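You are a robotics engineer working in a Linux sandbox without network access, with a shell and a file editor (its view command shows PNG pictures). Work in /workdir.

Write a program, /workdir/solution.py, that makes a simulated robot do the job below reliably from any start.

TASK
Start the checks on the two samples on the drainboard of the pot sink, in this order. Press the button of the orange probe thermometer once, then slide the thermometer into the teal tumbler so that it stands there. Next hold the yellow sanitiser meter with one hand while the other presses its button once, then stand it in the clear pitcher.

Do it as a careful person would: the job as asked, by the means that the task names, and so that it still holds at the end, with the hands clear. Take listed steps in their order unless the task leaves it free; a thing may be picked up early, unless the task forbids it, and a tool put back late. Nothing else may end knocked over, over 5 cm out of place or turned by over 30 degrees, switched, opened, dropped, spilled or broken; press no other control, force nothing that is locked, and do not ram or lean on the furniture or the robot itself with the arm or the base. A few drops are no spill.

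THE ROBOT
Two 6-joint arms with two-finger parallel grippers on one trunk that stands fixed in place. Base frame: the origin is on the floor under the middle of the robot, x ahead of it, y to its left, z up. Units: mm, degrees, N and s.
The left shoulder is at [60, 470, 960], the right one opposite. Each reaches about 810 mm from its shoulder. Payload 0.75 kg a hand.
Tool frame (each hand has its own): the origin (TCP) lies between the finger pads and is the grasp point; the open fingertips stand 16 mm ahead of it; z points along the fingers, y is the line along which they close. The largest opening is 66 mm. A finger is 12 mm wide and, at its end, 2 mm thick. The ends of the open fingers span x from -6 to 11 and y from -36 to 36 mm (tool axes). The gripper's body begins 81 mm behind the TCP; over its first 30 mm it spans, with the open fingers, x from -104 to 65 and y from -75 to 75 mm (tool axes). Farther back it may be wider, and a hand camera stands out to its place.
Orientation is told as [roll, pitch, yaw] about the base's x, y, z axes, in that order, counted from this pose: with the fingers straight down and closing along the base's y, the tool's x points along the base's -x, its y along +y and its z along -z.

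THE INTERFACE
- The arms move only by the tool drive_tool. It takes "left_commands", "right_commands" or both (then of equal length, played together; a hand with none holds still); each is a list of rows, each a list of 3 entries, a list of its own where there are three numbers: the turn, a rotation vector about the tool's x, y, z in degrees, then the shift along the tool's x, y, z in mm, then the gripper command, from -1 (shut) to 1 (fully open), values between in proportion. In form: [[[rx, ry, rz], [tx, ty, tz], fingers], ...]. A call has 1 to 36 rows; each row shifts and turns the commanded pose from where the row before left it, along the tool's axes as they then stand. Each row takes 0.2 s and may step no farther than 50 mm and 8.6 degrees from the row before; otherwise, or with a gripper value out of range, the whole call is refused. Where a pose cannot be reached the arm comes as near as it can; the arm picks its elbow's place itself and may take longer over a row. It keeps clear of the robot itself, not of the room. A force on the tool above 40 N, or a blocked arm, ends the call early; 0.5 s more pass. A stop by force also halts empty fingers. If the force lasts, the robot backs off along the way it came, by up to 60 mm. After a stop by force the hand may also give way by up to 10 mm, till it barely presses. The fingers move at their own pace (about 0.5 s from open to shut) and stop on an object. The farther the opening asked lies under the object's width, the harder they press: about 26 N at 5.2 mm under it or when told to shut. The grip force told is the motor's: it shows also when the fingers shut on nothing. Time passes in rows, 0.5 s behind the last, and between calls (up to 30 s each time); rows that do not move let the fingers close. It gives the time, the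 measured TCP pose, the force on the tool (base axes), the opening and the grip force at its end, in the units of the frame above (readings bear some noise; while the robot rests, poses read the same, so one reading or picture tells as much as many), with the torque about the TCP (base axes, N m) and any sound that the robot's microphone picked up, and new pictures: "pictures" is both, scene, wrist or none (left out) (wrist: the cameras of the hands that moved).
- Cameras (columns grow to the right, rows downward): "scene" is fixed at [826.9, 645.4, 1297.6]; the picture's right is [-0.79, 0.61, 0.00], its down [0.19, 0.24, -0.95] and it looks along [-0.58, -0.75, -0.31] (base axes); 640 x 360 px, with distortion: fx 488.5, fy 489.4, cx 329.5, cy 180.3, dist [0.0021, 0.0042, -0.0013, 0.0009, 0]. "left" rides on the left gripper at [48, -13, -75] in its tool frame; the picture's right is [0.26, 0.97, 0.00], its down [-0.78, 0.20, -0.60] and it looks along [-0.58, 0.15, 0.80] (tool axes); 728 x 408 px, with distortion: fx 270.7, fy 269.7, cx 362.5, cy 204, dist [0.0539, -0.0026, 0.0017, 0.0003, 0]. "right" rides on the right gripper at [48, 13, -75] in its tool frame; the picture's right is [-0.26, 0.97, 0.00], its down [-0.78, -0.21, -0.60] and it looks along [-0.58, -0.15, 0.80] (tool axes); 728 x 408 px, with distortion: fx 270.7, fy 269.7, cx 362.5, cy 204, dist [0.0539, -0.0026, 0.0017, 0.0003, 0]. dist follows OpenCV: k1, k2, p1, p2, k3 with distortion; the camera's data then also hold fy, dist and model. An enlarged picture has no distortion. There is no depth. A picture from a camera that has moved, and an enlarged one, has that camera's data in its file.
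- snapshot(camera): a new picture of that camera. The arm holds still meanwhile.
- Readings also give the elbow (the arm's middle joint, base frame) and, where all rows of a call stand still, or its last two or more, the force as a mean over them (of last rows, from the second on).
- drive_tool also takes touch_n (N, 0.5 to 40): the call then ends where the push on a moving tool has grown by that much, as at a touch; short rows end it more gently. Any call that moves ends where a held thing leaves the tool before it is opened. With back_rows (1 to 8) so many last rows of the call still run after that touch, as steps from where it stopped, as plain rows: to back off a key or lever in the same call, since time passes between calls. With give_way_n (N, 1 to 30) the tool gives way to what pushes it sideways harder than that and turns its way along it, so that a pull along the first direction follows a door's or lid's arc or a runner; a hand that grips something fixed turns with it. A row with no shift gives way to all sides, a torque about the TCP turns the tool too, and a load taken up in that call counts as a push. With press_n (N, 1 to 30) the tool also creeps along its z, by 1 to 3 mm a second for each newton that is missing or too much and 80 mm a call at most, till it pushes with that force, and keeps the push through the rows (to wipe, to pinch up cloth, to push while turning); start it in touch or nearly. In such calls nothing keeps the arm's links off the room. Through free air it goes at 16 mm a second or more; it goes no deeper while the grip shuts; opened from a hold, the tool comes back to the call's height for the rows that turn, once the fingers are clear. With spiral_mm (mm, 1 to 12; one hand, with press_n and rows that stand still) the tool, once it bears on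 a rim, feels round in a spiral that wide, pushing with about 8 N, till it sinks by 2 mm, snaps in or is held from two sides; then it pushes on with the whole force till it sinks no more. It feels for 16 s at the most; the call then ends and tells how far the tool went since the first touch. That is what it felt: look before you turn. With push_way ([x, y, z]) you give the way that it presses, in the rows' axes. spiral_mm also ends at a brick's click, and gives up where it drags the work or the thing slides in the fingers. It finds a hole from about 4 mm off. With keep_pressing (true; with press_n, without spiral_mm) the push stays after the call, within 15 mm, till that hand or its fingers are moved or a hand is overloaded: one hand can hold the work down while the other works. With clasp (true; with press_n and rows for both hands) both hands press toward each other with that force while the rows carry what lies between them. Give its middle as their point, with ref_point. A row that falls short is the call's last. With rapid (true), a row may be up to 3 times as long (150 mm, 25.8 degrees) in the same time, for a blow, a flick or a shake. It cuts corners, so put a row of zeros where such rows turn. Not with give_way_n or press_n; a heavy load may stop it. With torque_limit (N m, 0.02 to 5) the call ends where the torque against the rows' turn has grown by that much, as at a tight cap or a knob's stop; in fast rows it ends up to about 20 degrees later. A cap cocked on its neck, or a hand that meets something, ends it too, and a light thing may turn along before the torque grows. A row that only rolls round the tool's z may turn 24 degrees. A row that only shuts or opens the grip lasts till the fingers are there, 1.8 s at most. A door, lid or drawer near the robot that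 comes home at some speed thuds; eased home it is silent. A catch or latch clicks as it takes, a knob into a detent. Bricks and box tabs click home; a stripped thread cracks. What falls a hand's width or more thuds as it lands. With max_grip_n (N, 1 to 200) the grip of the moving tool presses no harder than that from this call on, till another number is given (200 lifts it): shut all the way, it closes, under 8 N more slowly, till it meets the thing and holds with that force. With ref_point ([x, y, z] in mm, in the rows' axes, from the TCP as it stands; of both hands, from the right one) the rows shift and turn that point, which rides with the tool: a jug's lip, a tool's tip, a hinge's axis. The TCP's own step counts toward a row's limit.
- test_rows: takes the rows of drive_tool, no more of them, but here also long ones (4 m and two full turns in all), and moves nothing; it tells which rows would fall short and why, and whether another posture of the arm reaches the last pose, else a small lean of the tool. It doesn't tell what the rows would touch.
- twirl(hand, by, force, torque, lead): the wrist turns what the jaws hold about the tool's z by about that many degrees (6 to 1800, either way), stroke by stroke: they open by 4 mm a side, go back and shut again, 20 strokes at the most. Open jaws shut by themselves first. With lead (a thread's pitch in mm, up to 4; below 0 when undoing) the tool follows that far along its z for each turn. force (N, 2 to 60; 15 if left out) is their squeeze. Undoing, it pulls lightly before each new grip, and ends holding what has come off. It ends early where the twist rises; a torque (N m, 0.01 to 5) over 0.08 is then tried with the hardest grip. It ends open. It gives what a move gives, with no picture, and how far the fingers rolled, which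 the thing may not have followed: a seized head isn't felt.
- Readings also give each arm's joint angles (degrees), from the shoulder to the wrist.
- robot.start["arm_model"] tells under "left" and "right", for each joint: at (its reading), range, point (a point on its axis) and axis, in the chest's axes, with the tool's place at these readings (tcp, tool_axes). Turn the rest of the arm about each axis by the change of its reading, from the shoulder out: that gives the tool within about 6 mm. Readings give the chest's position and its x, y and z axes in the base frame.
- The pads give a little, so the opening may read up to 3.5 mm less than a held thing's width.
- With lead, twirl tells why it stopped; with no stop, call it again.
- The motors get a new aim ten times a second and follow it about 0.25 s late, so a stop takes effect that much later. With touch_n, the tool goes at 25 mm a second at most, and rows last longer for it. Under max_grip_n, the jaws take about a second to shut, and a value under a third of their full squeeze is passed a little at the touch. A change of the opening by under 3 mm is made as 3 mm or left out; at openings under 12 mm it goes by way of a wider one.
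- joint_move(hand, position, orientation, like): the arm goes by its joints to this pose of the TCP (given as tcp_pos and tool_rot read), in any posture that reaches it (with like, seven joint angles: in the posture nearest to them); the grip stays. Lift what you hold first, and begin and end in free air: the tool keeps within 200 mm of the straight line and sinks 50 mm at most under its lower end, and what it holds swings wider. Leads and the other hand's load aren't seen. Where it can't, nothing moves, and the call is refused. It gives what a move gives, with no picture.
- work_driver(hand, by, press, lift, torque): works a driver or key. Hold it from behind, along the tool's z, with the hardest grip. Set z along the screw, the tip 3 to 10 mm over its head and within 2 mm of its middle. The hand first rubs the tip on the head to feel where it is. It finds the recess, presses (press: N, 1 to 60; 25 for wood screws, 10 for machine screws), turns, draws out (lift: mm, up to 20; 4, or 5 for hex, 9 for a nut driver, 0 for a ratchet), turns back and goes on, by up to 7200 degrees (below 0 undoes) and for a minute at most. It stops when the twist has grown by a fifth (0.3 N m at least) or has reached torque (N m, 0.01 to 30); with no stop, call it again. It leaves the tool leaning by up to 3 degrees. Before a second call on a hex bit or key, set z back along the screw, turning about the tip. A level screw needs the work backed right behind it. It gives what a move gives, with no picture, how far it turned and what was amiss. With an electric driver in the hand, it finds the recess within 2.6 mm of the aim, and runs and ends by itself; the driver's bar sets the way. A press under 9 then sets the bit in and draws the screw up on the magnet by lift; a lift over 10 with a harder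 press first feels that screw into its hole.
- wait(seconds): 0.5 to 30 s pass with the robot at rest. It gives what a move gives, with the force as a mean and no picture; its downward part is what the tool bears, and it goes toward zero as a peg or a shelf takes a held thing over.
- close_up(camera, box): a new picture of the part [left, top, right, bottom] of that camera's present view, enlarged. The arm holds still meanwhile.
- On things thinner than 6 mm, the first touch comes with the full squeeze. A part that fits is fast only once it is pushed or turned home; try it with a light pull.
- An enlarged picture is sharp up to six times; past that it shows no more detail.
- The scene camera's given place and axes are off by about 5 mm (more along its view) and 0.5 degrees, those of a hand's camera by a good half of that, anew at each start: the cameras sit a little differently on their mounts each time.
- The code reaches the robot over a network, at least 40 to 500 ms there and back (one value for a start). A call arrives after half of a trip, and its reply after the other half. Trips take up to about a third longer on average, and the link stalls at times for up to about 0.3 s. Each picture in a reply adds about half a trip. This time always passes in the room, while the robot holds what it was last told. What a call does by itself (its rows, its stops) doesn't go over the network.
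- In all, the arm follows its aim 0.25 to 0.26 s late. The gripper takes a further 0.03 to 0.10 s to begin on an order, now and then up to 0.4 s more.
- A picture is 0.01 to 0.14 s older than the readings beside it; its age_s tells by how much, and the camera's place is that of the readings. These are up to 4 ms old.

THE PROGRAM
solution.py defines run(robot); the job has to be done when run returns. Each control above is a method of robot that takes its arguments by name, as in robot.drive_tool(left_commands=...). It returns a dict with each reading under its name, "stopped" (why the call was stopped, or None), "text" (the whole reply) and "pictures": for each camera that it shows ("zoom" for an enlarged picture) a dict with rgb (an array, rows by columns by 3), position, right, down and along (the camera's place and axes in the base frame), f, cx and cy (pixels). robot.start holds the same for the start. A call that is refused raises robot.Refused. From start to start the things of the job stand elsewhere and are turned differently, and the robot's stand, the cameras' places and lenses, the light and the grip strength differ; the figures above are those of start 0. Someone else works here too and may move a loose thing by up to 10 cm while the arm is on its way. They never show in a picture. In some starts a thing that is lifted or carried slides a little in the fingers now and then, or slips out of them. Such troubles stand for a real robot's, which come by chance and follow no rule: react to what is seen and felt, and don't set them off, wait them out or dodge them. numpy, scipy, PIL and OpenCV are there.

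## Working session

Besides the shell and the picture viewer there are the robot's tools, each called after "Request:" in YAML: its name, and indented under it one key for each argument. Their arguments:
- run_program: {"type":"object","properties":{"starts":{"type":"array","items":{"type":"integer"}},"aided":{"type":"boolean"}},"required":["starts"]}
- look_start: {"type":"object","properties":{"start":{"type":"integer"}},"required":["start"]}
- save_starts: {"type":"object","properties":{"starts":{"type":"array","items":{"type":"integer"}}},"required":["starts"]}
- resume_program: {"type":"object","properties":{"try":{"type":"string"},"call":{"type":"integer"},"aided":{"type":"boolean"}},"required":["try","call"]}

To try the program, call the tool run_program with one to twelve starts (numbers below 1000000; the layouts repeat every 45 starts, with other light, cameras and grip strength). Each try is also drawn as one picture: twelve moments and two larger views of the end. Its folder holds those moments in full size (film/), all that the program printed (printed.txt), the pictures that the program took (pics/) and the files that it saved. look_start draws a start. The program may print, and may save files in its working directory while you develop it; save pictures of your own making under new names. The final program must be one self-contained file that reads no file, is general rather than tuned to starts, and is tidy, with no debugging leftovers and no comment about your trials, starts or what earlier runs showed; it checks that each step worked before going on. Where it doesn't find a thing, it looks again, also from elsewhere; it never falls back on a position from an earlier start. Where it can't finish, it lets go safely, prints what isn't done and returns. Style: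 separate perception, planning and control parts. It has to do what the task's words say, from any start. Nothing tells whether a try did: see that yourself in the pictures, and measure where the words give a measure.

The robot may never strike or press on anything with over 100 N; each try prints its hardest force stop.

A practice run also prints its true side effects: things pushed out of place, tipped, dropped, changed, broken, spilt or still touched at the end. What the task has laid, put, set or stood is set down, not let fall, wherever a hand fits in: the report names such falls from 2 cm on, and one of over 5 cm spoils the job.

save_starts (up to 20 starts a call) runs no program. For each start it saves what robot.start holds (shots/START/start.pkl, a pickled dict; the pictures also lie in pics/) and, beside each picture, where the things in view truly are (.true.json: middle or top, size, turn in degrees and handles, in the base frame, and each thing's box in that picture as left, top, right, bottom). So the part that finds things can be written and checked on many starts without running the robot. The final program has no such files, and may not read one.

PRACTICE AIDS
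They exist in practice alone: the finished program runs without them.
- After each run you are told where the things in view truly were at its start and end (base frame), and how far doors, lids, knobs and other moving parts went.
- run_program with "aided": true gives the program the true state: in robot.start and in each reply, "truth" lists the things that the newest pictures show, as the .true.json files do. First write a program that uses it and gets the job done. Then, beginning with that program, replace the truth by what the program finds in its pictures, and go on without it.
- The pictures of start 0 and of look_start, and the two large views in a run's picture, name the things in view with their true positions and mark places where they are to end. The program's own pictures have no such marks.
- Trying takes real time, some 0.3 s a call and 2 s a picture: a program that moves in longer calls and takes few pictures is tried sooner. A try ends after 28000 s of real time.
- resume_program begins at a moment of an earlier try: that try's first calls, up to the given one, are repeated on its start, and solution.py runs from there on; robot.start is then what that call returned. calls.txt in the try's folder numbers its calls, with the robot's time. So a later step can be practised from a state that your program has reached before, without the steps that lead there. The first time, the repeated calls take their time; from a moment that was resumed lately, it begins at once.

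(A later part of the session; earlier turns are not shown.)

```bash
cd /workdir/dev; cat src/d_plan.py | tail -n +301; cat src/e_ctl.py
```

```text
    """Ways into a vessel, as the instrument's poses in the vessel's frame, and their costs.
    Each ends leaning close to the rim, toward the button's side or away from it."""
    facing, side, first_lean = grid(range(0, 360, 15), (-1, 1), (0, -15, -30, -45))
    share = np.linspace(0, 1, 5)
    last_lean = side * np.degrees(np.arctan2(sum(vessel.rest), vessel.height - VESSEL_FLOOR))
    lean = first_lean[:, None] + np.outer(last_lean - first_lean, share)
    heights = np.linspace(vessel.height + 30, VESSEL_FLOOR + 2, len(share))
    poses = thing.standing(facing[:, None], np.outer(side * vessel.rest[0], share), heights, lean)
    return poses, ((last_lean - first_lean) / 35) ** 2


def grasp_roll(grasp):
    """From which of its faces an instrument is held, as a turn about its x from the button's."""
    return roll_toward(-grasp[:3, Z])


def any_grasp(hand, grasp):
    """The outlook of a step that asks nothing of the grasp."""
    return 0.0


class Planner:
    """Chooses hands, grasps and poses from what the world holds. All choices are made by cost;
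    an infinite one stands for what can't be done."""

    ALONG, TILT, FLIP = grid((-42, -25, -8, 10, 28, 44), range(-50, 51, 10), (0, 180))
    GRASPS = grasp_poses(ALONG, TILT, FLIP)
    GRASP_COSTS = ((ALONG + 5) / 50) ** 2 + (TILT / 45) ** 2
    PRESSES, SLIDES = touches(KEY_TOP), slides()

    def __init__(self, world, pictures):
        """Of the pictures, only the lenses are used."""
        self.world, self.pictures = world, pictures
        self.shunned = []

    def shun(self, hand, tool):
        """Keep the hand away from this pose in later choices."""
        self.shunned.append((hand, tool))

    def _dislike(self, hand, tools):
        costs = np.zeros(len(tools))
        for other, T in self.shunned:
            if other == hand:
                costs += 3 * (turned_alike(tools, T, 22) & (length(place(tools) - place(T)) < 110))
        return costs

    def _blindness(self, hand, contacts):
        """A cost for ways on which the hand's camera shows little of the instrument's body."""
        points, shares = np.c_[tuple(grid(range(-54, 55, 18), (-17, 17), (8,)))], []
        for stage in (OFF, NEAR):
            view = View(self.pictures[hand], self.world.mounts[hand])
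            view.hide_fingers(np.eye(4), contacts.openings[stage])
            shares.append(view.shows(view.pixels(carry(inverse(contacts.ways[:, stage]), points))).mean(-1))
        return 8 * (1 - np.min(shares, 0) / 0.6).clip(0) ** 2

    def _upper_face(self, thing):
        held = self.world.holders[thing]
        return grasp_roll(self.world.grasp(thing)) if held else roll_toward(self.world.pose(thing)[Z])

    # --- What a grasp is good for ---

    def insertion(self, thing, vessel, hand, grasp):
        """The cost of the best way into the vessel with this grasp, and its poses."""
        world, space = self.world, Space(self.world, hand, thing)
        poses, costs = insertions(thing, vessel)
        poses = poses @ turn(X, -grasp_roll(grasp))
        tools = world.pose(vessel) @ poses @ grasp
        costs = costs + self._dislike(hand, tools[:, 0])
        costs += tools[:, 0, Z, X] < 0  # The hand's camera sees the vessel only from the upper side.
        costs += (1 - world.inset(place(world.pose(vessel) @ poses[:, 0])) / 70).clip(0, 2) / 2
        if world.holders[thing] == hand:
            costs += space.effort(tools[:, 0]) / 2
        tools = np.concatenate([tools, tools[:, -1:] @ shift(z=-WITHDRAW)], 1)
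        cost, index = space.best(tools, costs, GRASP_OPENING)
        return cost, poses[index]

    def beside(self, contacts, holder, grasp):
        """The contacts for the free hand, with the cost of the room that this grasp leaves it.
        Fingers that are to close keep farther from the holding ones."""
        free, closing = OTHER[holder], contacts.openings[AT] > 2 * BODY[Y]
        gripper = np.r_[finger_balls(2 * BODY[Y] if closing else contacts.openings[AT]), body_balls(free)]
        holding = np.r_[finger_balls(2 * BODY[Y]), body_balls(holder)]
        holding = placed(grasp, holding, partner_margins(len(holding)).clip(8 * closing))
        gaps = ball_gaps(carry(contacts.ways[:, NEAR:AT + 1], gripper[:, :3]), holding) - gripper[:, 3]
        return Contacts(contacts.ways, {free: contacts.costs[free] + tightness(gaps.min((1, 2)))},
                        contacts.openings)

    def holding_cost(self, hand, grasp):
        """The cost of a grasp for holding an instrument while its button is pressed."""
        lever = place(grasp, FINGERTIP)[X] - KEY_TOP[X]
        return np.sort(self.beside(self.PRESSES, hand, grasp).costs[OTHER[hand]])[20] + (lever / 35) ** 2

    def prospects(self, thing, outlook):
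        """What each grasp will cost each hand in the next step; outlook tells that for one.
        Only the body's upper half will do, and no grasp that squeezes the button."""
        face = self._upper_face(thing)
        usable = (self.ALONG > -10) & ((face % 180 == 0) | (self.ALONG < KEY_TOP[X] - 20))
        return {hand: np.array([outlook(hand, grasp) if use else np.inf
                                for use, grasp in zip(usable, turn(X, face) @ self.GRASPS)]) for hand in SIDE}

    def least(self, prospects):
        return min((self.GRASP_COSTS + costs).min() for costs in prospects.values())

    def picks(self, thing, prospects, other_way=np.inf, behind=False):
        """Grasps on an instrument, from its upper face or from behind that. One that suits the
        next step badly is still good for taking it elsewhere, at the cost other_way. For a long
        reach the hand may lean a little."""
        index, lean = grid(range(len(self.GRASPS)), (0, -8, 8, -15, 15))
        index, face = index.astype(int), self._upper_face(thing) + 180 * behind
        grasps = grasp_poses(self.ALONG[index], self.TILT[index], self.FLIP[index], lean)
        ways = turn(X, face) @ ways_to(grasps)
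        if self.world.stands(thing):
            ways[:, RAISED] = shift(PITCHER.height) @ ways[:, AT]
        costs = self.GRASP_COSTS[index] + (lean / 10) ** 2
        costs[(face % 180 != 0) & (self.ALONG[index] > KEY_TOP[X] - 20)] = np.inf
        return Contacts(ways, {hand: costs + prospects[hand][index].clip(None, other_way) for hand in SIDE},
                        (GRASP_OPENING,) * 4)

    # --- Where to go ---

    def choose(self, thing, contacts):
        """The cost, hand and way of the best contact with the instrument where it now is."""
        world, best = self.world, (np.inf, None, None)
        holder, tools = world.holders[thing], world.pose(thing) @ contacts.ways
        for hand in sorted(contacts.costs.keys() - {holder}):
            space = Space(world, hand, thing, world.angles(holder) if holder else None)
            costs = (contacts.costs[hand] + self._blindness(hand, contacts)
                     + self._dislike(hand, tools[:, NEAR]) + space.effort(tools[:, OFF]) / 4)
            cost, index = space.best(tools, costs, contacts.openings)
            if cost < best[0]:
                best = cost, hand, contacts.ways[index]
        return best

    def withdrawal(self, hand):
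        """Tool poses that take the fingers back off a thing, as far as the way is free."""
        tools = self.world.tool(hand) @ shift(z=-np.arange(15, 61, 15))
        free = np.isfinite(Space(self.world, hand).costs(tools[:, None], self.world.openings[hand]))
        return tools[np.logical_and.accumulate(free)]

    def _stage(self, thing, hand, poses, moves, opening, costs, contacts, kept=False):
        """Of the poses to which a hand can bring an instrument, each by a sequence of moves, the
        cost and index of the best for the contacts that follow. If kept, the hand stays on it
        meanwhile. Cheap tests thin the poses out for the dearer ones."""
        world, space = self.world, Space(self.world, hand, thing)
        few = {name: assorted(way_costs) for name, way_costs in contacts.costs.items()
               if np.isfinite(way_costs).any()}

        def roughly_ahead(name, chosen):
            follower, ways = Space(world, name, thing), contacts.ways[few[name]]
            way_costs = contacts.costs[name][few[name]]
            reach = follower.reach(poses[chosen, None, None] @ ways[:, (OFF, AT)])[1] + way_costs
            likeliest = np.argsort(reach)[:, :3].T
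            return np.min([follower.costs(poses[chosen, None] @ ways[k][:, (OFF, AT)], contacts.openings[AT])
                           + way_costs[k] for k in likeliest], 0).clip(None, reach.min(1) + 2)

        def ahead(name, index):
            follower = Space(world, name, thing, world.solve(hand, moves[index, -1]) if kept else None)
            return follower.best(poses[index] @ contacts.ways[few[name]], contacts.costs[name][few[name]],
                                 contacts.openings)[0]

        safe = world.inset(carry(poses, thing.footprint)).min(-1) > 35
        costs = (np.where(safe, costs, np.inf) + length(place(poses) - place(world.pose(thing))) / 300
                 + space.effort(moves[:, 0]) + self._dislike(hand, moves[:, -1]))
        chosen = cheapest(costs + space.reach(moves)[1], 2000)
        load = load_balls(thing, inverse(poses[0]) @ moves[0, -1])
        costs[chosen] += space.costs(moves[chosen], opening, load)
        chosen = chosen[cheapest(costs[chosen], 900)]
        best = np.inf, 0
        if few and len(chosen):
            bounds = costs[chosen] + np.min([roughly_ahead(name, chosen) for name in few], 0)
            for k in cheapest(bounds, 100):
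                if bounds[k] < best[0]:
                    index = chosen[k]
                    best = min(best, (costs[index] + min(ahead(name, index) for name in few), index))
        return best

    def _meeting(self, thing, poses, costs, contacts, leaving):
        """The cost and tool pose of holding an instrument out for the other hand's contacts,
        with room to draw back by leaving. In the poses, z is the face that it is held from."""
        hand, grasp = self.world.holders[thing], self.world.grasp(thing)
        poses = poses @ turn(X, -grasp_roll(grasp))
        moves = (poses @ grasp)[:, None] @ shift(z=(-leaving, 0))
        contacts = self.beside(contacts, hand, grasp)
        cost, index = self._stage(thing, hand, poses, moves, 2 * BODY[Y], costs, contacts, kept=True)
        return cost, moves[index, -1]

    def meeting_to_press(self, thing):
        """For its press an instrument is held low over the board, if that can be done."""
        x, y, z, yaw, pitch, roll = grid((100, 160, 220), range(-500, -50, 55), (55, 95, 150),
                                         range(0, 360, 20), (-20, 0, 20), range(-90, 91, 30))
        poses = self.world.board @ shift(x, y, z) @ turn(Z, yaw) @ turn(Y, pitch) @ turn(X, roll)
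        costs = z / 100 + (pitch / 40) ** 2 + (roll / 80) ** 2 + 2 * (z < 60) * (pitch != 0)
        low = self._meeting(thing, poses, costs, self.PRESSES, 0)
        return low if np.isfinite(low[0]) else self.meeting_face_on(thing, self.PRESSES)

    def meeting_face_on(self, thing, contacts):
        """The hands face each other in front of the trunk, as to hand an instrument over."""
        x, y, z, yaw, roll, spin = grid((60, 110, 160), range(-500, -50, 55), (150, 210, 270, 330),
                                        range(-40, 41, 20), (60, 90, 120), range(0, 360, 30))
        places = place(self.world.board @ shift(x, y, z))
        side = SIDE[self.world.holders[thing]]
        poses = pose(origin=places) @ turn(Z, yaw) @ turn(X, -side * roll) @ turn(Z, spin)
        costs = z / 150 + (places[:, Y] / 150) ** 2 + (1 - poses[:, Z, X]) / 2
        return self._meeting(thing, poses, costs, contacts, WITHDRAW)

    def laying(self, thing, contacts):
        """The cost and pose of laying a held instrument down for the contacts that follow."""
        hand, grasp = self.world.holders[thing], self.world.grasp(thing)
        x, y, yaw = grid(range(70, 311, 30), range(-550, -50, 30), range(0, 360, 15))
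        poses = self.world.board @ shift(x, y) @ turn(Z, yaw) @ thing.lying(-grasp_roll(grasp))
        moves = ways_to(poses @ grasp)[:, (RAISED, OFF, NEAR, AT)]
        cost, index = self._stage(thing, hand, poses, moves, GRASP_OPENING, np.zeros(len(poses)), contacts)
        return cost + abs(grasp_roll(grasp)) / 20, poses[index]

    def laying_aside(self, thing):
        return self.laying(thing, self.picks(thing, self.prospects(thing, any_grasp)))

    def dragging(self, thing, hand, hold, opening, contacts):
        """The cost and poses of dragging an instrument for the contacts that follow. A hold on
        its probe can turn it as well."""
        T = self.world.pose(thing)
        pivot = pose(origin=place(T @ hold, FINGERTIP))
        turns = range(-90, 91, 15) if place(hold, FINGERTIP)[X] < -BODY[X] else (0,)
        shifts = range(-210, 211, 30)
        x, y, yaw, bend = (a[:, None] for a in grid(shifts, shifts, turns, (-1, 0, 1)))
        share = np.linspace(0.2, 1, 7)
        bow = bend * share * (1 - share)
        steps = shift(x * (share + bow), y * (share - bow)) @ turn(Z, yaw * share)
        paths = pivot @ steps @ inverse(pivot) @ T
        moves = np.concatenate([paths[:, :-1] @ hold, ways_to(paths[:, -1] @ hold)[:, (OFF, AT)]], 1)
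        costs = (abs(yaw) / 150 + abs(bend) / 2).ravel()
        cost, index = self._stage(thing, hand, paths[:, -1], moves, opening, costs, contacts)
        return cost, paths[index]

    def _drag_holds(self, thing, goals, other_way, least):
        """The contacts by which to drag an instrument for the goals, if that costs less than least."""
        best = None
        for holds in (pinches(thing, self.world.pose(thing)), self.SLIDES) * (thing in self.world.flat):
            for _ in range(6):
                cost, hand, way = self.choose(thing, holds)
                if not cost + other_way < least:
                    break
                cost += self.dragging(thing, hand, way[AT], holds.openings[AT], goals)[0]
                if cost < least:
                    best, least = holds, cost
                    break
                holds = holds.without(hand, way)
        return best

    def drag_choice(self, thing, picks, other_way):
        """The holds and goals of a drag, if one is better than to pick the instrument up as it lies.
        Where one drag does not bring it within reach, the goal is an easier hold for the next."""
        least = self.choose(thing, picks)[0] - 1
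        for goals in (picks,) if np.isfinite(least) else (picks, self.SLIDES):
            holds = self._drag_holds(thing, goals, other_way, least)
            if holds:
                return holds, goals
        return None


# ======================================================================================
# Control
# ======================================================================================

def lead(hand, q, play):
    """How far the joints' aims have to lie from the angles q. A soft joint sags under the arm's
    weight and trails its aim by a dead band; play is the way that it last went, -1 or 1."""
    elbow, tool = arm_frames(hand, q)
    outward = turn(Z, -SIDE[hand] * q[..., 0])[..., :3, X]
    weight = (outward * (place(elbow) + place(tool, (0, 0, -110)) - 2 * shoulder(hand))).sum(-1) / 700
    at_shoulder = np.multiply.outer(weight, (0, 1, 0, 0, 0, 0))
    return play * ((0.16, 0.6, 0.44, 0.18, 0.18, 0.18) + 0.62 * at_shoulder) - 1.2 * at_shoulder


class Arms:
    """Moves the arms along joint paths, and learns the drift between their aims and readings."""

    LEAST_REVERSAL = np.array([0.05, 0.2, 0.1, 0.1, 0.1, 0.1])
    MOST_DRIFT = 1.5
    ROWS_PER_CALL = 36

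    def __init__(self, robot, world):
        self.robot, self.world = robot, world
        self.plays = {hand: np.zeros(6) for hand in SIDE}
        self.drifts = {hand: np.zeros(6) for hand in SIDE}
        self.aims = {hand: self._aims_for(hand, world.angles(hand)) for hand in SIDE}
        self.fingers = dict.fromkeys(SIDE, 1.0)
        self.clicks = 0

    def _aims_for(self, hand, q):
        readings = q - self.world.angles(hand) + self.world.readings[hand]
        return readings + lead(hand, readings, self.plays[hand]) + self.drifts[hand]

    def _drive(self, hand, aims):
        """Send one row for each set of joint angles."""
        for first in range(0, len(aims), self.ROWS_PER_CALL):
            batch = aims[first:first + self.ROWS_PER_CALL]
            poses = tool_pose(hand, np.r_[[self.aims[hand]], batch])
            steps = [offset(a, b).tolist() for a, b in zip(poses, poses[1:])]
            rows = [[step[3:], step[:3], self.fingers[hand]] for step in steps]
            try:
                reply = self.robot.drive_tool(**{f"{hand}_commands": rows})
            except self.robot.Refused as refusal:
                raise Trouble(f"the {hand} arm refused a move: {refusal}", hand) from refusal
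            self.world.note(reply)
            self.aims[hand] = batch[-1]
            self.clicks += "click" in str(reply.get("heard"))
            stop = reply["stopped"]
            if stop:
                self.aims[hand] = self.world.readings[hand]
                self.plays[hand], self.drifts[hand] = np.array([0.0, 1, 0, 0, 0, 0]), np.zeros(6)
                raise Trouble(f"the {hand} arm stopped: {stop}", None if "left the tool" in stop else hand)

    def follow(self, hand, path, pace=1.0, eased=False):
        """Pass through these joint angles; at a pace of 1 a row is 25 mm or 5 degrees long. A
        move through free air is eased in and out."""
        q, aims = self.world.angles(hand), []
        for goal in path:
            way, play = np.sign(goal - q), self.plays[hand]
            moves = (way == play) | (abs(goal - q) > self.LEAST_REVERSAL)
            goal, self.plays[hand] = np.where(moves, goal, q), np.where(moves, way, play)
            poses = tool_pose(hand, np.linspace(q, goal, 11))
            speeds = (length(np.diff(place(poses), axis=0)).max() * 10 / 25, abs(goal - q).max() / 6,
                      max(length(offset(a, b)[3:]) for a, b in zip(poses, poses[1:])) * 10 / 5)
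            share = np.linspace(0, 1, int(max(speeds) / pace * (1.4 if eased else 1)) + 2)
            share -= eased * 0.6 * np.sin(2 * np.pi * share) / (2 * np.pi)
            takes_up_play = (self.plays[hand] != play)[1:3].any() or not aims
            aims.extend(self._aims_for(hand, q + np.outer(share, goal - q))[0 if takes_up_play else 1:])
            q = goal
        catch_up = np.linspace(self.aims[hand], aims[0], int(abs(aims[0] - self.aims[hand]).sum() / 4) + 2)
        self._drive(hand, np.r_[catch_up[1:-1], aims])
        behind = self.aims[hand] - self._aims_for(hand, self.world.angles(hand))
        if eased and abs(behind + self.drifts[hand]).max() > self.MOST_DRIFT + 1:
            # In free air so great a lag means that the robot's own command lies elsewhere.
            self.drifts[hand] = np.zeros(6)
            self.aims[hand] = self._aims_for(hand, self.world.angles(hand))
        else:
            self.drifts[hand] = np.clip(self.drifts[hand] + 0.6 * behind, -self.MOST_DRIFT, self.MOST_DRIFT)
        if abs(behind).max() > 8:
            raise Trouble(f"the {hand} arm falls short", hand)

    def glide(self, hand, *tools, pace=0.5):
        """Move the tool along straight lines through these poses."""
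        path, start = [], self.world.tool(hand)
        for tool in tools:
            step = offset(start, tool)
            for share in np.linspace(0, 1, int(max(length(step[:3]) / 20, length(step[3:]) / 6)) + 2)[1:]:
                path.append(self.world.solve(hand, nudge(start, step * share)))
            start = tool
        jumps = abs(np.diff(np.r_[[self.world.angles(hand)], path], axis=0))
        if not (jumps < 35).all():
            raise Trouble(f"the {hand} arm can't follow its line", hand)
        self.follow(hand, path, pace)

    def miss(self, hand, tool, point=FINGERTIP):
        """How far a point of the tool's frame is from where the pose would have it."""
        return length(place(tool, point) - place(self.world.tool(hand), point))

    def settle(self, hand, tool, within=2.0, point=FINGERTIP, slack=4.0):
        """Go to a pose nearby and correct what the joints leave undone."""
        for _ in range(4):
            if self.miss(hand, tool, point) < within and length(offset(self.world.tool(hand), tool)[3:]) < 2:
                return
            self.glide(hand, tool)
        if self.miss(hand, tool, point) > within + slack:
            raise Trouble(f"the {hand} hand does not get to its place", hand)

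    def pause(self, hand):
        self._drive(hand, np.array([self.aims[hand]] * 2))

    def open_to(self, hand, opening):
        """Set the fingers; with an opening of zero they shut with their full force."""
        fingers = 2 * min(opening / MAX_OPENING, 1) - 1
        if fingers != self.fingers[hand]:
            self.fingers[hand] = fingers
            self.pause(hand)

    def squeezes(self, hand):
        return self.fingers[hand] == -1 and self.world.openings[hand] > 1.5

    def push(self, hand, contact, direction):
        """Push a button in small steps, each deeper than the last, until it clicks. Then come off it."""
        clicks, depth = self.clicks, -7.0
        while self.clicks == clicks and depth < 8:
            reached = (place(self.world.tool(hand), FINGERTIP) - place(contact, FINGERTIP)) @ direction
            depth = max(depth + 2, reached + 1)
            self.glide(hand, pose(origin=depth * direction) @ contact)
        self.glide(hand, pose(origin=-(OVER_KEY + 5) * direction) @ contact)
```

```bash
cd /workdir/dev; cat src/b_see.py
```

```text
# ======================================================================================
# Perception
# ======================================================================================

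SEARCH_AREA = np.array([(180.0, -620.0), (820.0, 520.0)])
HANDLE_YAWS = np.arange(0.0, 360, 5)
FIT_SPREAD = np.array([30, 30, 30, 15, 15, 15.0])
COLOUR_LEVEL = {"orange": 35.0, "yellow": 35.0, "teal": 10.0, "pink": 2.2}


class View:
    """A picture with its lens, its camera's pose and a mask of what the robot hides."""

    def __init__(self, picture, camera_pose):
        self.rgb, self.pose = picture["rgb"], camera_pose
        self.focal = np.array([picture["f"], picture.get("fy", picture["f"])])
        self.centre = np.array([picture["cx"], picture["cy"]])
        self.distortion = np.array(picture.get("dist", np.zeros(5)), float)
        self.size = np.array(self.rgb.shape[1::-1])
        self.hidden = np.zeros(self.rgb.shape[:2], np.uint8)
        self._colours = {}

    def depth(self, points):
        return (points - place(self.pose)) @ self.pose[:3, Z]

    def scale(self, point):
        """Pixels per mm at a point."""
        return self.focal[0] / max(self.depth(point), 20.0)

    def pixels(self, points):
        local = (points - place(self.pose)) @ self.pose[:3, :3]
        plain = local[..., :2] / np.maximum(local[..., Z:], 5.0)
        x, y = np.moveaxis(plain.clip(-1.6, 1.6), -1, 0)
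        k1, k2, p1, p2, _ = self.distortion
        r2 = x * x + y * y
        radial = k1 * r2 + k2 * r2 * r2
        bent = np.stack([x * radial + 2 * p1 * x * y + p2 * (r2 + 2 * x * x),
                         y * radial + 2 * p2 * x * y + p1 * (r2 + 2 * y * y)], -1)
        return (plain + bent) * self.focal + self.centre

    def rays(self, pixels):
        plain = (np.asarray(pixels, float).reshape(-1, 1, 2) - self.centre) / self.focal
        plain = cv2.undistortPoints(plain, np.eye(3), self.distortion).reshape(-1, 2)
        return np.c_[plain, np.ones(len(plain))] @ self.pose[:3, :3].T

    def on_level(self, pixels, z):
        """Where the rays through the pixels meet the height z (far off if they never do)."""
        rays, origin = self.rays(pixels), place(self.pose)
        return origin + rays * ((z - origin[Z]) / np.minimum(rays[:, Z], -1e-3))[:, None]

    def sample(self, image, pixels):
        flat = np.asarray(pixels, np.float32).reshape(-1, 2)
        padded = np.resize(flat, (len(flat) // 1000 + 1, 1000, 2))
        values = cv2.remap(image, padded, None, cv2.INTER_LINEAR, borderMode=cv2.BORDER_REPLICATE)
        return values.ravel()[:len(flat)].reshape(np.shape(pixels)[:-1])

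    def shows(self, pixels):
        framed = ((pixels > 2) & (pixels < self.size - 3)).all(-1)
        return framed & (self.sample(self.hidden, pixels) == 0)

    def paint(self, mask, points, value=1):
        corners = np.clip(self.pixels(points), -30000, 30000).astype(np.float32)
        cv2.fillConvexPoly(mask, np.round(cv2.convexHull(corners) * 8).astype(np.int32), value, shift=3)

    def hide_hull(self, points):
        if self.depth(points).max() > 10:
            self.paint(self.hidden, points)

    def hide_fingers(self, tool, opening):
        for hull in finger_hulls(opening):
            self.hide_hull(carry(tool, hull))

    def hide_balls(self, centres, radii):
        rim = ring(1, 0, count=12) @ self.pose[:3, :3].T
        for centre, radius in zip(centres, radii):
            if self.depth(centre) > radius:
                self.hide_hull(centre + rim * radius)

    def hide_rims(self, board):
        """Hide those of the board's rims that the camera looks over from outside."""
        x, y, _ = place(inverse(board), place(self.pose))
        tube = np.concatenate([ring(RIM_RADIUS - 6, z) for z in (0, BOARD_WIDTH)])
        for outside, yaw in ((x < 0, -90), (y > 0, 0)):
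            if outside:
                self.hide_hull(carry(board @ shift(z=RIM_HEIGHT) @ turn(Z, yaw) @ turn(Y, 90), tube))

    def reveal(self, colour):
        """Take what has this colour, and its edges, out of the mask."""
        self.hidden[cv2.dilate(self.colour(colour)[1], np.ones((11, 11), np.uint8)) > 0] = 0

    @cached_property
    def balanced(self):
        """The picture with its colour cast taken out; the steel around is taken as grey, and
        white stays white."""
        image = cv2.GaussianBlur(self.rgb.astype(np.float32), (0, 0), 0.8)
        some = image[::4, ::4].reshape(-1, 3)
        tint = some / (some.mean(1, keepdims=True) + 1e-3)
        greyish = (some.mean(1) > 50) & (some.max(1) < 248) & (abs(tint - 1).max(1) < 0.2)
        cast = np.median(tint[greyish], 0) if greyish.sum() > 50 else np.ones(3, np.float32)
        return np.minimum(image / cast, 255 / cast.max())

    @cached_property
    def glare(self):
        """A mask of the pixels that are too bright to keep their colour."""
        return (self.rgb[..., :2].min(2) > 245).astype(np.uint8)

    @cached_property
    def lightness(self):
        return np.log(self.balanced.max(2) + 20)

    @cached_property
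    def grain(self):
        """The cosine and sine of twice the angle of the lightness' slope, faded where it is unclear."""
        down, right = np.gradient(self.lightness)
        xx, xy, yy = (cv2.GaussianBlur(a, (0, 0), 1.0) for a in (right * right, right * down, down * down))
        return (xx - yy) / (xx + yy + 1e-5), 2 * xy / (xx + yy + 1e-5)

    def darkening(self, pixels, steps, contrast=0.15):
        """How clearly the picture grows darker in these steps across the pixels, from -1 to 1."""
        fall = self.sample(self.lightness, pixels - steps) - self.sample(self.lightness, pixels + steps)
        return np.tanh(fall / contrast)

    def lined(self, pixels, steps):
        """How clearly the edges at the pixels run across these steps, from -1 to 1."""
        angles = 2 * np.arctan2(steps[..., Y], steps[..., X])
        cosines, sines = (self.sample(image, pixels) for image in self.grain)
        return cosines * np.cos(angles) + sines * np.sin(angles)

    def clear_edge(self, pixels, steps):
        """The evidence that these steps lead out of clear plastic, which is lighter than its
        background or at least has an outline."""
        return (self.lined(pixels, steps) + self.darkening(pixels, steps, 0.04)) / 2 - 0.1

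    def colour(self, name):
        """How strong a colour is at each pixel, and a mask of the pixels that have it."""
        if name not in self._colours:
            image = cv2.GaussianBlur(self.balanced, (0, 0), 1.2) if name == "pink" else self.balanced
            r, g, b = cv2.split(image)
            if name == "orange":
                strength = r - g
                member = (strength > 0.25 * r) & (abs(g - b) < 0.6 * strength)
            elif name == "yellow":
                strength = np.minimum(r, 1.15 * g) - b
                member = (strength > 0.3 * g * (1 - self.glare)) & (r > 0.9 * g) & (g - b > r - g)
            elif name == "teal":
                strength = np.minimum(g - r, 0.3 * g)
                member = (strength > 0.15 * g) & (b > r + 0.3 * strength) & (b < g + 0.4 * strength)
            else:
                tint = 100 * np.minimum((r + b) / 2 - g, 2.5 * (b - g)) / (g + 20)
                member = (tint < 20) & (r < 1.45 * g) & (g > 45)
                strength = np.clip(tint, 0, 5) * member
            self._colours[name] = strength, (member & (strength > COLOUR_LEVEL[name])).astype(np.uint8)
        return self._colours[name]


@dataclass
class Sighting:
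    """A thing's pose as one picture shows it; the covariance is in the thing's own axes."""
    pose: np.ndarray
    covariance: np.ndarray
    quality: float


def clearest(sightings, least=0.0):
    """The best of the sightings, if any is better than least."""
    return max((s for s in sightings if s and s.quality > least), key=lambda s: s.quality, default=None)


# --- Fitting a model's outlines to the edges in a picture ---

def shows_face(view, T):
    """Whether the side of an instrument with the button is turned toward the camera."""
    return place(inverse(T), place(view.pose))[..., Z] > BODY[Z] + 5


def outline(view, thing, T):
    """Model points on the thing's colour edges, and normals that point out of the colour."""
    images = [view.pixels(carry(T, s.points)).astype(np.float32) for s in thing.shapes]
    orders = [cv2.convexHull(image, returnPoints=False).ravel() for image in images]
    hulls = [image[order] for image, order in zip(images, orders)]
    points, normals = [], []
    for index, (shape, order, hull) in enumerate(zip(thing.shapes, orders, hulls)):
        if shape.colour == 0 or (shape.colour < 0 and not shows_face(view, T)):
            continue
        sides = np.roll(hull, -1, 0) - hull
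        ends = np.cumsum(length(sides) + 1e-6)
        along = np.linspace(0, ends[-1], shape.samples, endpoint=False)
        side = np.searchsorted(ends, along, side="right")
        share = (1 - (ends[side] - along) / (length(sides[side]) + 1e-6))[:, None]
        pixels = hull[side] + share * sides[side]
        keep = np.ones(len(pixels), bool)
        for other, other_hull in enumerate(hulls):
            if other != index:
                inside = np.array([cv2.pointPolygonTest(other_hull, (float(u), float(v)), True)
                                   for u, v in pixels])
                keep &= inside > 2.5 if other == 0 else inside < -1.5
        corners = shape.points[order]
        points.append((corners[side] * (1 - share) + np.roll(corners, -1, 0)[side] * share)[keep])
        normal = sides[side][:, ::-1] * (1, -1) * shape.colour
        normals.append((normal / (length(normal)[:, None] + 1e-6))[keep])
    return np.concatenate(points), np.concatenate(normals)


def find_edges(view, image, pixels, normals, reach):
    """The place and size of the steepest fall of the image along each normal, within reach."""
    steps = np.arange(-np.ceil(reach) - 1.5, np.ceil(reach) + 1.6, 0.5)
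    values = view.sample(image, pixels[:, None] + steps[:, None] * normals[:, None])
    fall, steps = values[:, :-6] - values[:, 6:], steps[3:-3]
    best = np.clip((fall * (1 - 0.3 * (steps / steps[-1]) ** 2)).argmax(1), 1, len(steps) - 2)
    before, peak, after = (fall[np.arange(len(fall)), best + k] for k in (-1, 0, 1))
    fraction = np.clip((before - after) / np.minimum(before - 2 * peak + after, -1e-6), -2, 2) / 4
    return pixels + (steps[best] + fraction)[:, None] * normals, peak


def robust_step(misses, slopes, tolerance, prior_miss, prior_spread):
    """One reweighted least-squares step, and the information matrix that goes with it."""
    weights = 1 / (1 + (misses / tolerance) ** 2) / (3 * max(tolerance, 0.5)) ** 2
    information = slopes.T * weights @ slopes + np.diag(1 / prior_spread ** 2)
    pull = slopes.T @ (weights * misses) + prior_miss / prior_spread ** 2
    return -np.linalg.solve(information, pull), information


def overlap(view, thing, T):
    """How well the model's coloured area and the picture's agree, from 0 to 1."""
    member = view.colour(thing.colour)[1] > 0
    model = np.zeros_like(view.hidden)
    view.paint(model, carry(T, thing.shapes[0].points))
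    margin = 2 * int(5 * view.scale(place(T))) + 3
    near = cv2.dilate(model, np.ones((margin, margin), np.uint8)) > 0
    if shows_face(view, T):
        for shape in thing.shapes:
            if shape.colour < 0:
                view.paint(model, carry(T, shape.points), 0)
    known = near & (member | (view.hidden + view.glare == 0))
    return (known & member & (model > 0)).sum() / max((known & (member | (model > 0))).sum(), 1)


def fit_pose(view, thing, start, spread):
    """Refine a pose, known to within spread, on the picture's colour edges."""
    strength = view.colour(thing.colour)[0]
    T, scale = start, view.scale(place(start))
    blur = 2.0 if thing is PITCHER else 1.0
    for reach in (10, 7, 4, 3, 2, 2):
        points, normals = outline(view, thing, T)
        pixels = view.pixels(carry(T, points))
        shown = view.shows(pixels) & view.shows(pixels + 2 * normals)
        if shown.sum() < 25:
            return None
        points, normals, pixels = points[shown], normals[shown], pixels[shown]
        edges, fall = find_edges(view, strength, pixels, normals, max(3, blur * reach * scale))
        good = fall > max(0.25 * np.percentile(fall, 80), 0.2 * COLOUR_LEVEL[thing.colour])
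        good &= view.shows(edges + 2 * normals)
        if good.sum() < 20:
            return None
        tolerance = blur * max(0.5, reach * scale / 5)

        def misses(step):
            return ((view.pixels(carry(nudge(T, step), points[good])) - edges[good]) * normals[good]).sum(1)

        for _ in range(2):
            step, information = robust_step(misses(np.zeros(6)), jacobian(misses, 6), tolerance,
                                            offset(start, T), spread)
            T = nudge(T, step)
    telling = good | (view.sample(view.glare, pixels - normals) == 0)
    support = (abs(misses(np.zeros(6))) < 2.5 * tolerance).sum() / telling.sum()
    return Sighting(T, np.linalg.inv(information) + model_doubt(view, thing, T),
                    support * overlap(view, thing, T))


def model_doubt(view, thing, T):
    """The part of a fit's covariance that comes from the model and not from the pixels."""
    sight = place(inverse(T), place(view.pose))
    range_share, across, angle = {PITCHER: (0.06, 2.5, 8.0), TUMBLER: (0.02, 1.0, 2.5)}.get(
        thing, (0.008, 0.5, 1.2))
    pixel = 1 / view.scale(place(T))
    covariance = np.diag(np.repeat([np.hypot(across, pixel / 2), np.hypot(angle, pixel)], 3) ** 2)
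    covariance[:3, :3] += np.outer(sight, sight) * (range_share ** 2 + (0.012 * pixel) ** 2)
    if isinstance(thing, Instrument) and abs(sight[X]) > 0.94 * length(sight):
        # Seen end-on, an instrument can swing about its near end with little change to the picture.
        lever = np.sign(sight[X]) * np.radians(BODY[X])
        swings = 7 * np.array([(0, 0, lever, 0, 1, 0), (0, -lever, 0, 0, 0, 1)])
        covariance += swings.T @ swings
    return covariance


def fit_camera_shift(view, hand):
    """How far a hand's camera sits off its given mount, from the outline of the open fingers.
    The view's pose is that mount in the tool frame."""
    lines = finger_outlines(hand)
    share = np.linspace(0.12, 0.88, 8)[:, None, None, None]
    points = (lines[:, :-1] + share * np.diff(lines, axis=1)).reshape(-1, 3)
    ahead = (lines[:, :-1] + (share + 0.02) * np.diff(lines, axis=1)).reshape(-1, 3)
    normals = (view.pixels(ahead) - view.pixels(points))[:, ::-1] * (1, -1)
    normals /= length(normals)[:, None]
    moved = np.zeros(3)
    for reach in (24, 16, 10, 6, 3, 3):
        edges, fall = find_edges(view, -view.lightness, view.pixels(points - moved), normals, reach)
        good = fall > 0.25

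        def misses(step):
            return ((view.pixels(points[good] - moved - step) - edges[good]) * normals[good]).sum(1)

        for _ in range(3):
            moved = moved + robust_step(misses(np.zeros(3)), jacobian(misses, 3), reach / 5,
                                        moved, np.full(3, 20.0))[0]
    return moved, (abs(misses(np.zeros(3))) < 1).sum() / len(points)


# --- Searching ---

def coloured_at(view, thing, poses, points):
    """For each pose, the share of the model points that show the thing's colour; one that is
    hidden or in glare counts half."""
    pixels = view.pixels(carry(poses, points))
    framed = ((pixels > 0) & (pixels < view.size - 1)).all(-1)
    member = view.sample(view.colour(thing.colour)[1], pixels) * framed
    unknown = ~view.shows(pixels) | (view.sample(view.glare, pixels) > 0)
    return np.where((member == 0) & unknown, 0.5, member).mean(-1)


def likeness(view, thing, poses, pixels):
    """A quick score for each pose: does the model explain these coloured pixels, and no more?"""
    if isinstance(thing, Vessel):
        (low_radius, low), (high_radius, high) = thing.coloured
        levels = np.linspace(low, high, 5)
        radii = np.linspace(low_radius, high_radius, 5)
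        spots = np.array([view.on_level(pixels, BOARD_Z + z)[:, :2] for z in levels])
        apart = length(spots - place(poses)[:, None, None, :2])
        explained = (apart < radii[:, None] + 3).any(1).mean(-1)
        points = np.concatenate([ring(0.8 * r, z, count=8) for r, z in zip(radii, levels)])
        return explained + coloured_at(view, thing, poses, points)
    back = inverse(poses)
    origin = place(back, place(view.pose))[:, None]
    rays = view.rays(pixels) @ np.swapaxes(back[:, :3, :3], 1, 2) + 1e-9
    ends = np.stack([(-BODY - origin) / rays, (BODY - origin) / rays])
    explained = (ends.min(0).max(-1) < ends.max(0).min(-1)).mean(-1)
    plain = [(x, y, 9) for x in (-52, -42, -8, 4, 16, 53) for y in (-11, 0, 11)]
    patches = [(DISPLAY_X + x, y, 12) for x in (-5, 5) for y in (-9, 9)] + [KEY_TOP, (35, 0, 17)] * 2
    patched = np.where(shows_face(view, poses), 1 - coloured_at(view, thing, poses, patches), 0.4)
    return explained + coloured_at(view, thing, poses, plain) + 0.5 * patched


def coloured_pixels(view, thing, around, radius):
    """A sample of the clearly coloured pixels whose rays pass near a point."""
    strength, member = view.colour(thing.colour)
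    pixels = np.argwhere(member)[:, ::-1]
    if len(pixels) < 20:
        return None
    pixels = pixels[::len(pixels) // 3000 + 1]
    rays = view.rays(pixels)
    pixels = pixels[length(np.cross(rays / length(rays)[:, None], around - place(view.pose))) < radius]
    if len(pixels) < 20:
        return None
    values = strength[pixels[:, 1], pixels[:, 0]]
    pixels = pixels[values > 0.45 * np.percentile(values, 90)]
    return pixels[np.linspace(0, len(pixels) - 1, 90).astype(int)]


def best_fit(view, thing, poses, spread, tries=3):
    """Fit from the most promising of the given poses and return the best sighting, if any."""
    pixels = coloured_pixels(view, thing, place(poses).mean(0), 100)
    if pixels is None:
        return None
    scores, sightings = likeness(view, thing, poses, pixels), []
    probes = np.array([(-60, 0, 0), (60, 0, 0), (0, 0, 25)]) * isinstance(thing, Instrument)
    for _ in range(tries):
        start = poses[scores.argmax()]
        sightings.append(fit_pose(view, thing, start, spread))
        if sightings[-1] and sightings[-1].quality > 0.8:
            break
        scores[length(carry(poses, probes) - carry(start, probes)).max(-1) < 20] = -1
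    return clearest(sightings, 0.3 if thing is PITCHER else 0.45)


def resting_poses(thing, point, rolls):
    """Poses in which a thing may rest on the board near a point."""
    if isinstance(thing, Vessel):
        x, y = grid(range(-48, 49, 6), range(-48, 49, 6))
        return shift(point[X] + x, point[Y] + y, BOARD_Z)
    yaw, x, y = grid(range(0, 360, 10), range(-48, 49, 8), range(-16, 17, 8))
    frames = shift(point[X], point[Y], BOARD_Z) @ turn(Z, yaw) @ shift(x, y)
    return np.concatenate([frames @ thing.lying(roll) for roll in rolls])


def find_in_vessel(view, thing, vessel, T):
    """Search for an instrument that stands in the vessel at T."""
    facing, lean, roll = grid(range(0, 360, 15), range(8, 41, 8), range(0, 360, 45))
    poses = T @ thing.standing(facing, vessel.coloured[0][0] - 8, VESSEL_FLOOR, lean) @ turn(X, roll)
    return best_fit(view, thing, poses, FIT_SPREAD)


def find_on_board(view, thing, rolls=(0,)):
    """Search the whole picture for a thing that rests on the board, rolled by one of rolls."""
    stats, centres = cv2.connectedComponentsWithStats(view.colour(thing.colour)[1])[2:]
    height = np.mean([z for _, z in thing.coloured]) if isinstance(thing, Vessel) else 16
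    spread = np.array([30, 30, 20, 5, 5, 20 if isinstance(thing, Instrument) else 1], float)
    seeds, best = [], None
    for blob in 1 + np.argsort(-stats[1:, cv2.CC_STAT_AREA])[:12]:
        point = view.on_level(centres[blob], BOARD_Z + height)[0]
        area = stats[blob, cv2.CC_STAT_AREA] / view.scale(point) ** 2
        in_area = ((point[:2] > SEARCH_AREA[0]) & (point[:2] < SEARCH_AREA[1])).all()
        if not in_area or not 400 < area < 30000 or any(length(point - s) < 45 for s in seeds):
            continue
        seeds.append(point)
        found = best_fit(view, thing, resting_poses(thing, point, rolls), spread)
        best = clearest([best, found])
        if len(seeds) == 4 or (best and best.quality > 0.75):
            break
    return best


# --- Colourless things: the probes, the pitcher's handle, the tub and the board's rims ---

def tube_edge(view, lines, radius, evidence):
    """For each line of points, the mean evidence for the left outline of a tube along it.
    There is none where the tube is hidden or seen end-on."""
    sight, along = lines - place(view.pose), np.gradient(lines, axis=-2)
    left = np.cross(along, sight) / (length(along) * length(sight))[..., None]
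    weights = length(left)
    left /= weights[..., None] + 1e-9
    pixels = view.pixels(lines + radius * left)
    steps = view.pixels(lines + (radius + 2.5) * left) - pixels
    steps *= np.maximum(1.5 / (length(steps) + 1e-6), 1)[..., None]
    return (evidence(pixels, steps) * weights * view.shows(pixels) * (view.depth(lines) > 50)).mean(-1)


def tube(view, lines, radius, evidence):
    """The evidence for both outlines of a tube along each line, or near it."""
    slips = np.c_[tuple(grid((-3, 0, 3), (-3, 0, 3), (0,)))] @ view.pose[:3, :3].T
    both_ways = np.array([lines, lines[..., ::-1, :]])
    return np.max([tube_edge(view, both_ways + slip, radius, evidence).mean(0) for slip in slips], 0)


def right_way_round(view, thing, sighting):
    """From behind, only the probe tells an instrument's ends apart. Turn the sighting to suit
    it; give None if the picture does not show it."""
    poses = sighting.pose @ turn(Z, (0, 180))
    lines = carry(poses, resample([(-BODY[X] - 8, 0, 0), (thing.tip_x + 25, 0, 0)], 30))
    scores = tube(view, lines, thing.probe_radius, view.lined)
    axes = np.kron(np.eye(2), turn(Z, 180 * scores.argmax())[:3, :3])
    turned = Sighting(poses[scores.argmax()], axes @ sighting.covariance @ axes, sighting.quality)
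    return turned if np.ptp(scores) > 0.25 else None


def right_side_up(view, thing, sighting):
    """Turn a poor sighting of an instrument over if a close picture suits it clearly better so."""
    if sighting.quality > 0.75 or view.scale(place(sighting.pose)) < 1:
        return sighting
    fits = [fit_pose(view, thing, sighting.pose @ turn(axis, 180), FIT_SPREAD) for axis in (X, Y)]
    turned = clearest(fits, max(sighting.quality + 0.15, 0.75))
    if turned and not shows_face(view, turned.pose):
        turned = right_way_round(view, thing, turned)
    return turned or sighting


def handle_scores(view, T):
    """The evidence for each way that the handle of the pitcher at T may point. The ribbed body
    is left out."""
    view.hide_hull(carry(T, np.r_[ring(PITCHER.radius - 7, 0), ring(PITCHER.radius + 6, PITCHER.height)]))
    lines = carry(T @ turn(Z, HANDLE_YAWS), resample(HANDLE, 40))
    return tube(view, lines, HANDLE_RADIUS, view.clear_edge)


def find_tub(views, board, footprints):
    """The middle of the tub, from its rim, in the free part of the board's back half."""
    x, y = grid(range(460, 621, 5), np.arange(TUB_RADIUS - BOARD_WIDTH, -TUB_RADIUS, 5))
    frames = board @ shift(x, y)
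    frames = frames[cdist(place(frames), footprints).min(1) > TUB_RADIUS]
    rims = carry(frames, ring(TUB_RADIUS - 2, TUB_HEIGHT - 2, count=48))
    return place(frames[np.sum([tube(view, rims, 2.5, view.clear_edge) for view in views], 0).argmax()])


def find_board(views, footprints):
    """The board's frame, from the outer sides of its rims and the sink's edge, which enclose
    the footprints of the things on it."""

    def evidence(frames, start, end, radius):
        lines = carry(frames, resample([start, end], 40))
        return np.array([tube_edge(view, lines, radius, view.darkening) for view in views])

    def fit(yaw):
        x, y, _ = carry(turn(Z, -yaw), footprints).T
        frames = turn(Z, yaw) @ shift(x.min() - np.arange(10, 200, 2), y.mean(), BOARD_Z)
        front = evidence(frames, (0, -280, RIM_HEIGHT), (0, 280, RIM_HEIGHT), RIM_RADIUS).sum(0)
        gaps = np.arange(4, max(BOARD_WIDTH + 20 - np.ptp(y), 40), 2)
        frames = frames[front.argmax()] @ shift(y=y.max() - y.mean() + gaps)
        sides = (evidence(frames, (20, 0, RIM_HEIGHT), (540, 0, RIM_HEIGHT), RIM_RADIUS)
                 + abs(evidence(frames, (80, -BOARD_WIDTH, 0), (480, -BOARD_WIDTH, 0), 0))).sum(0)
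        return front.max() + sides.max(), frames[sides.argmax()]

    rough = max(np.arange(-60.0, 61, 2), key=lambda yaw: fit(yaw)[0])
    return max((fit(rough + more) for more in np.arange(-1.5, 1.6, 0.5)), key=lambda found: found[0])[1]
```

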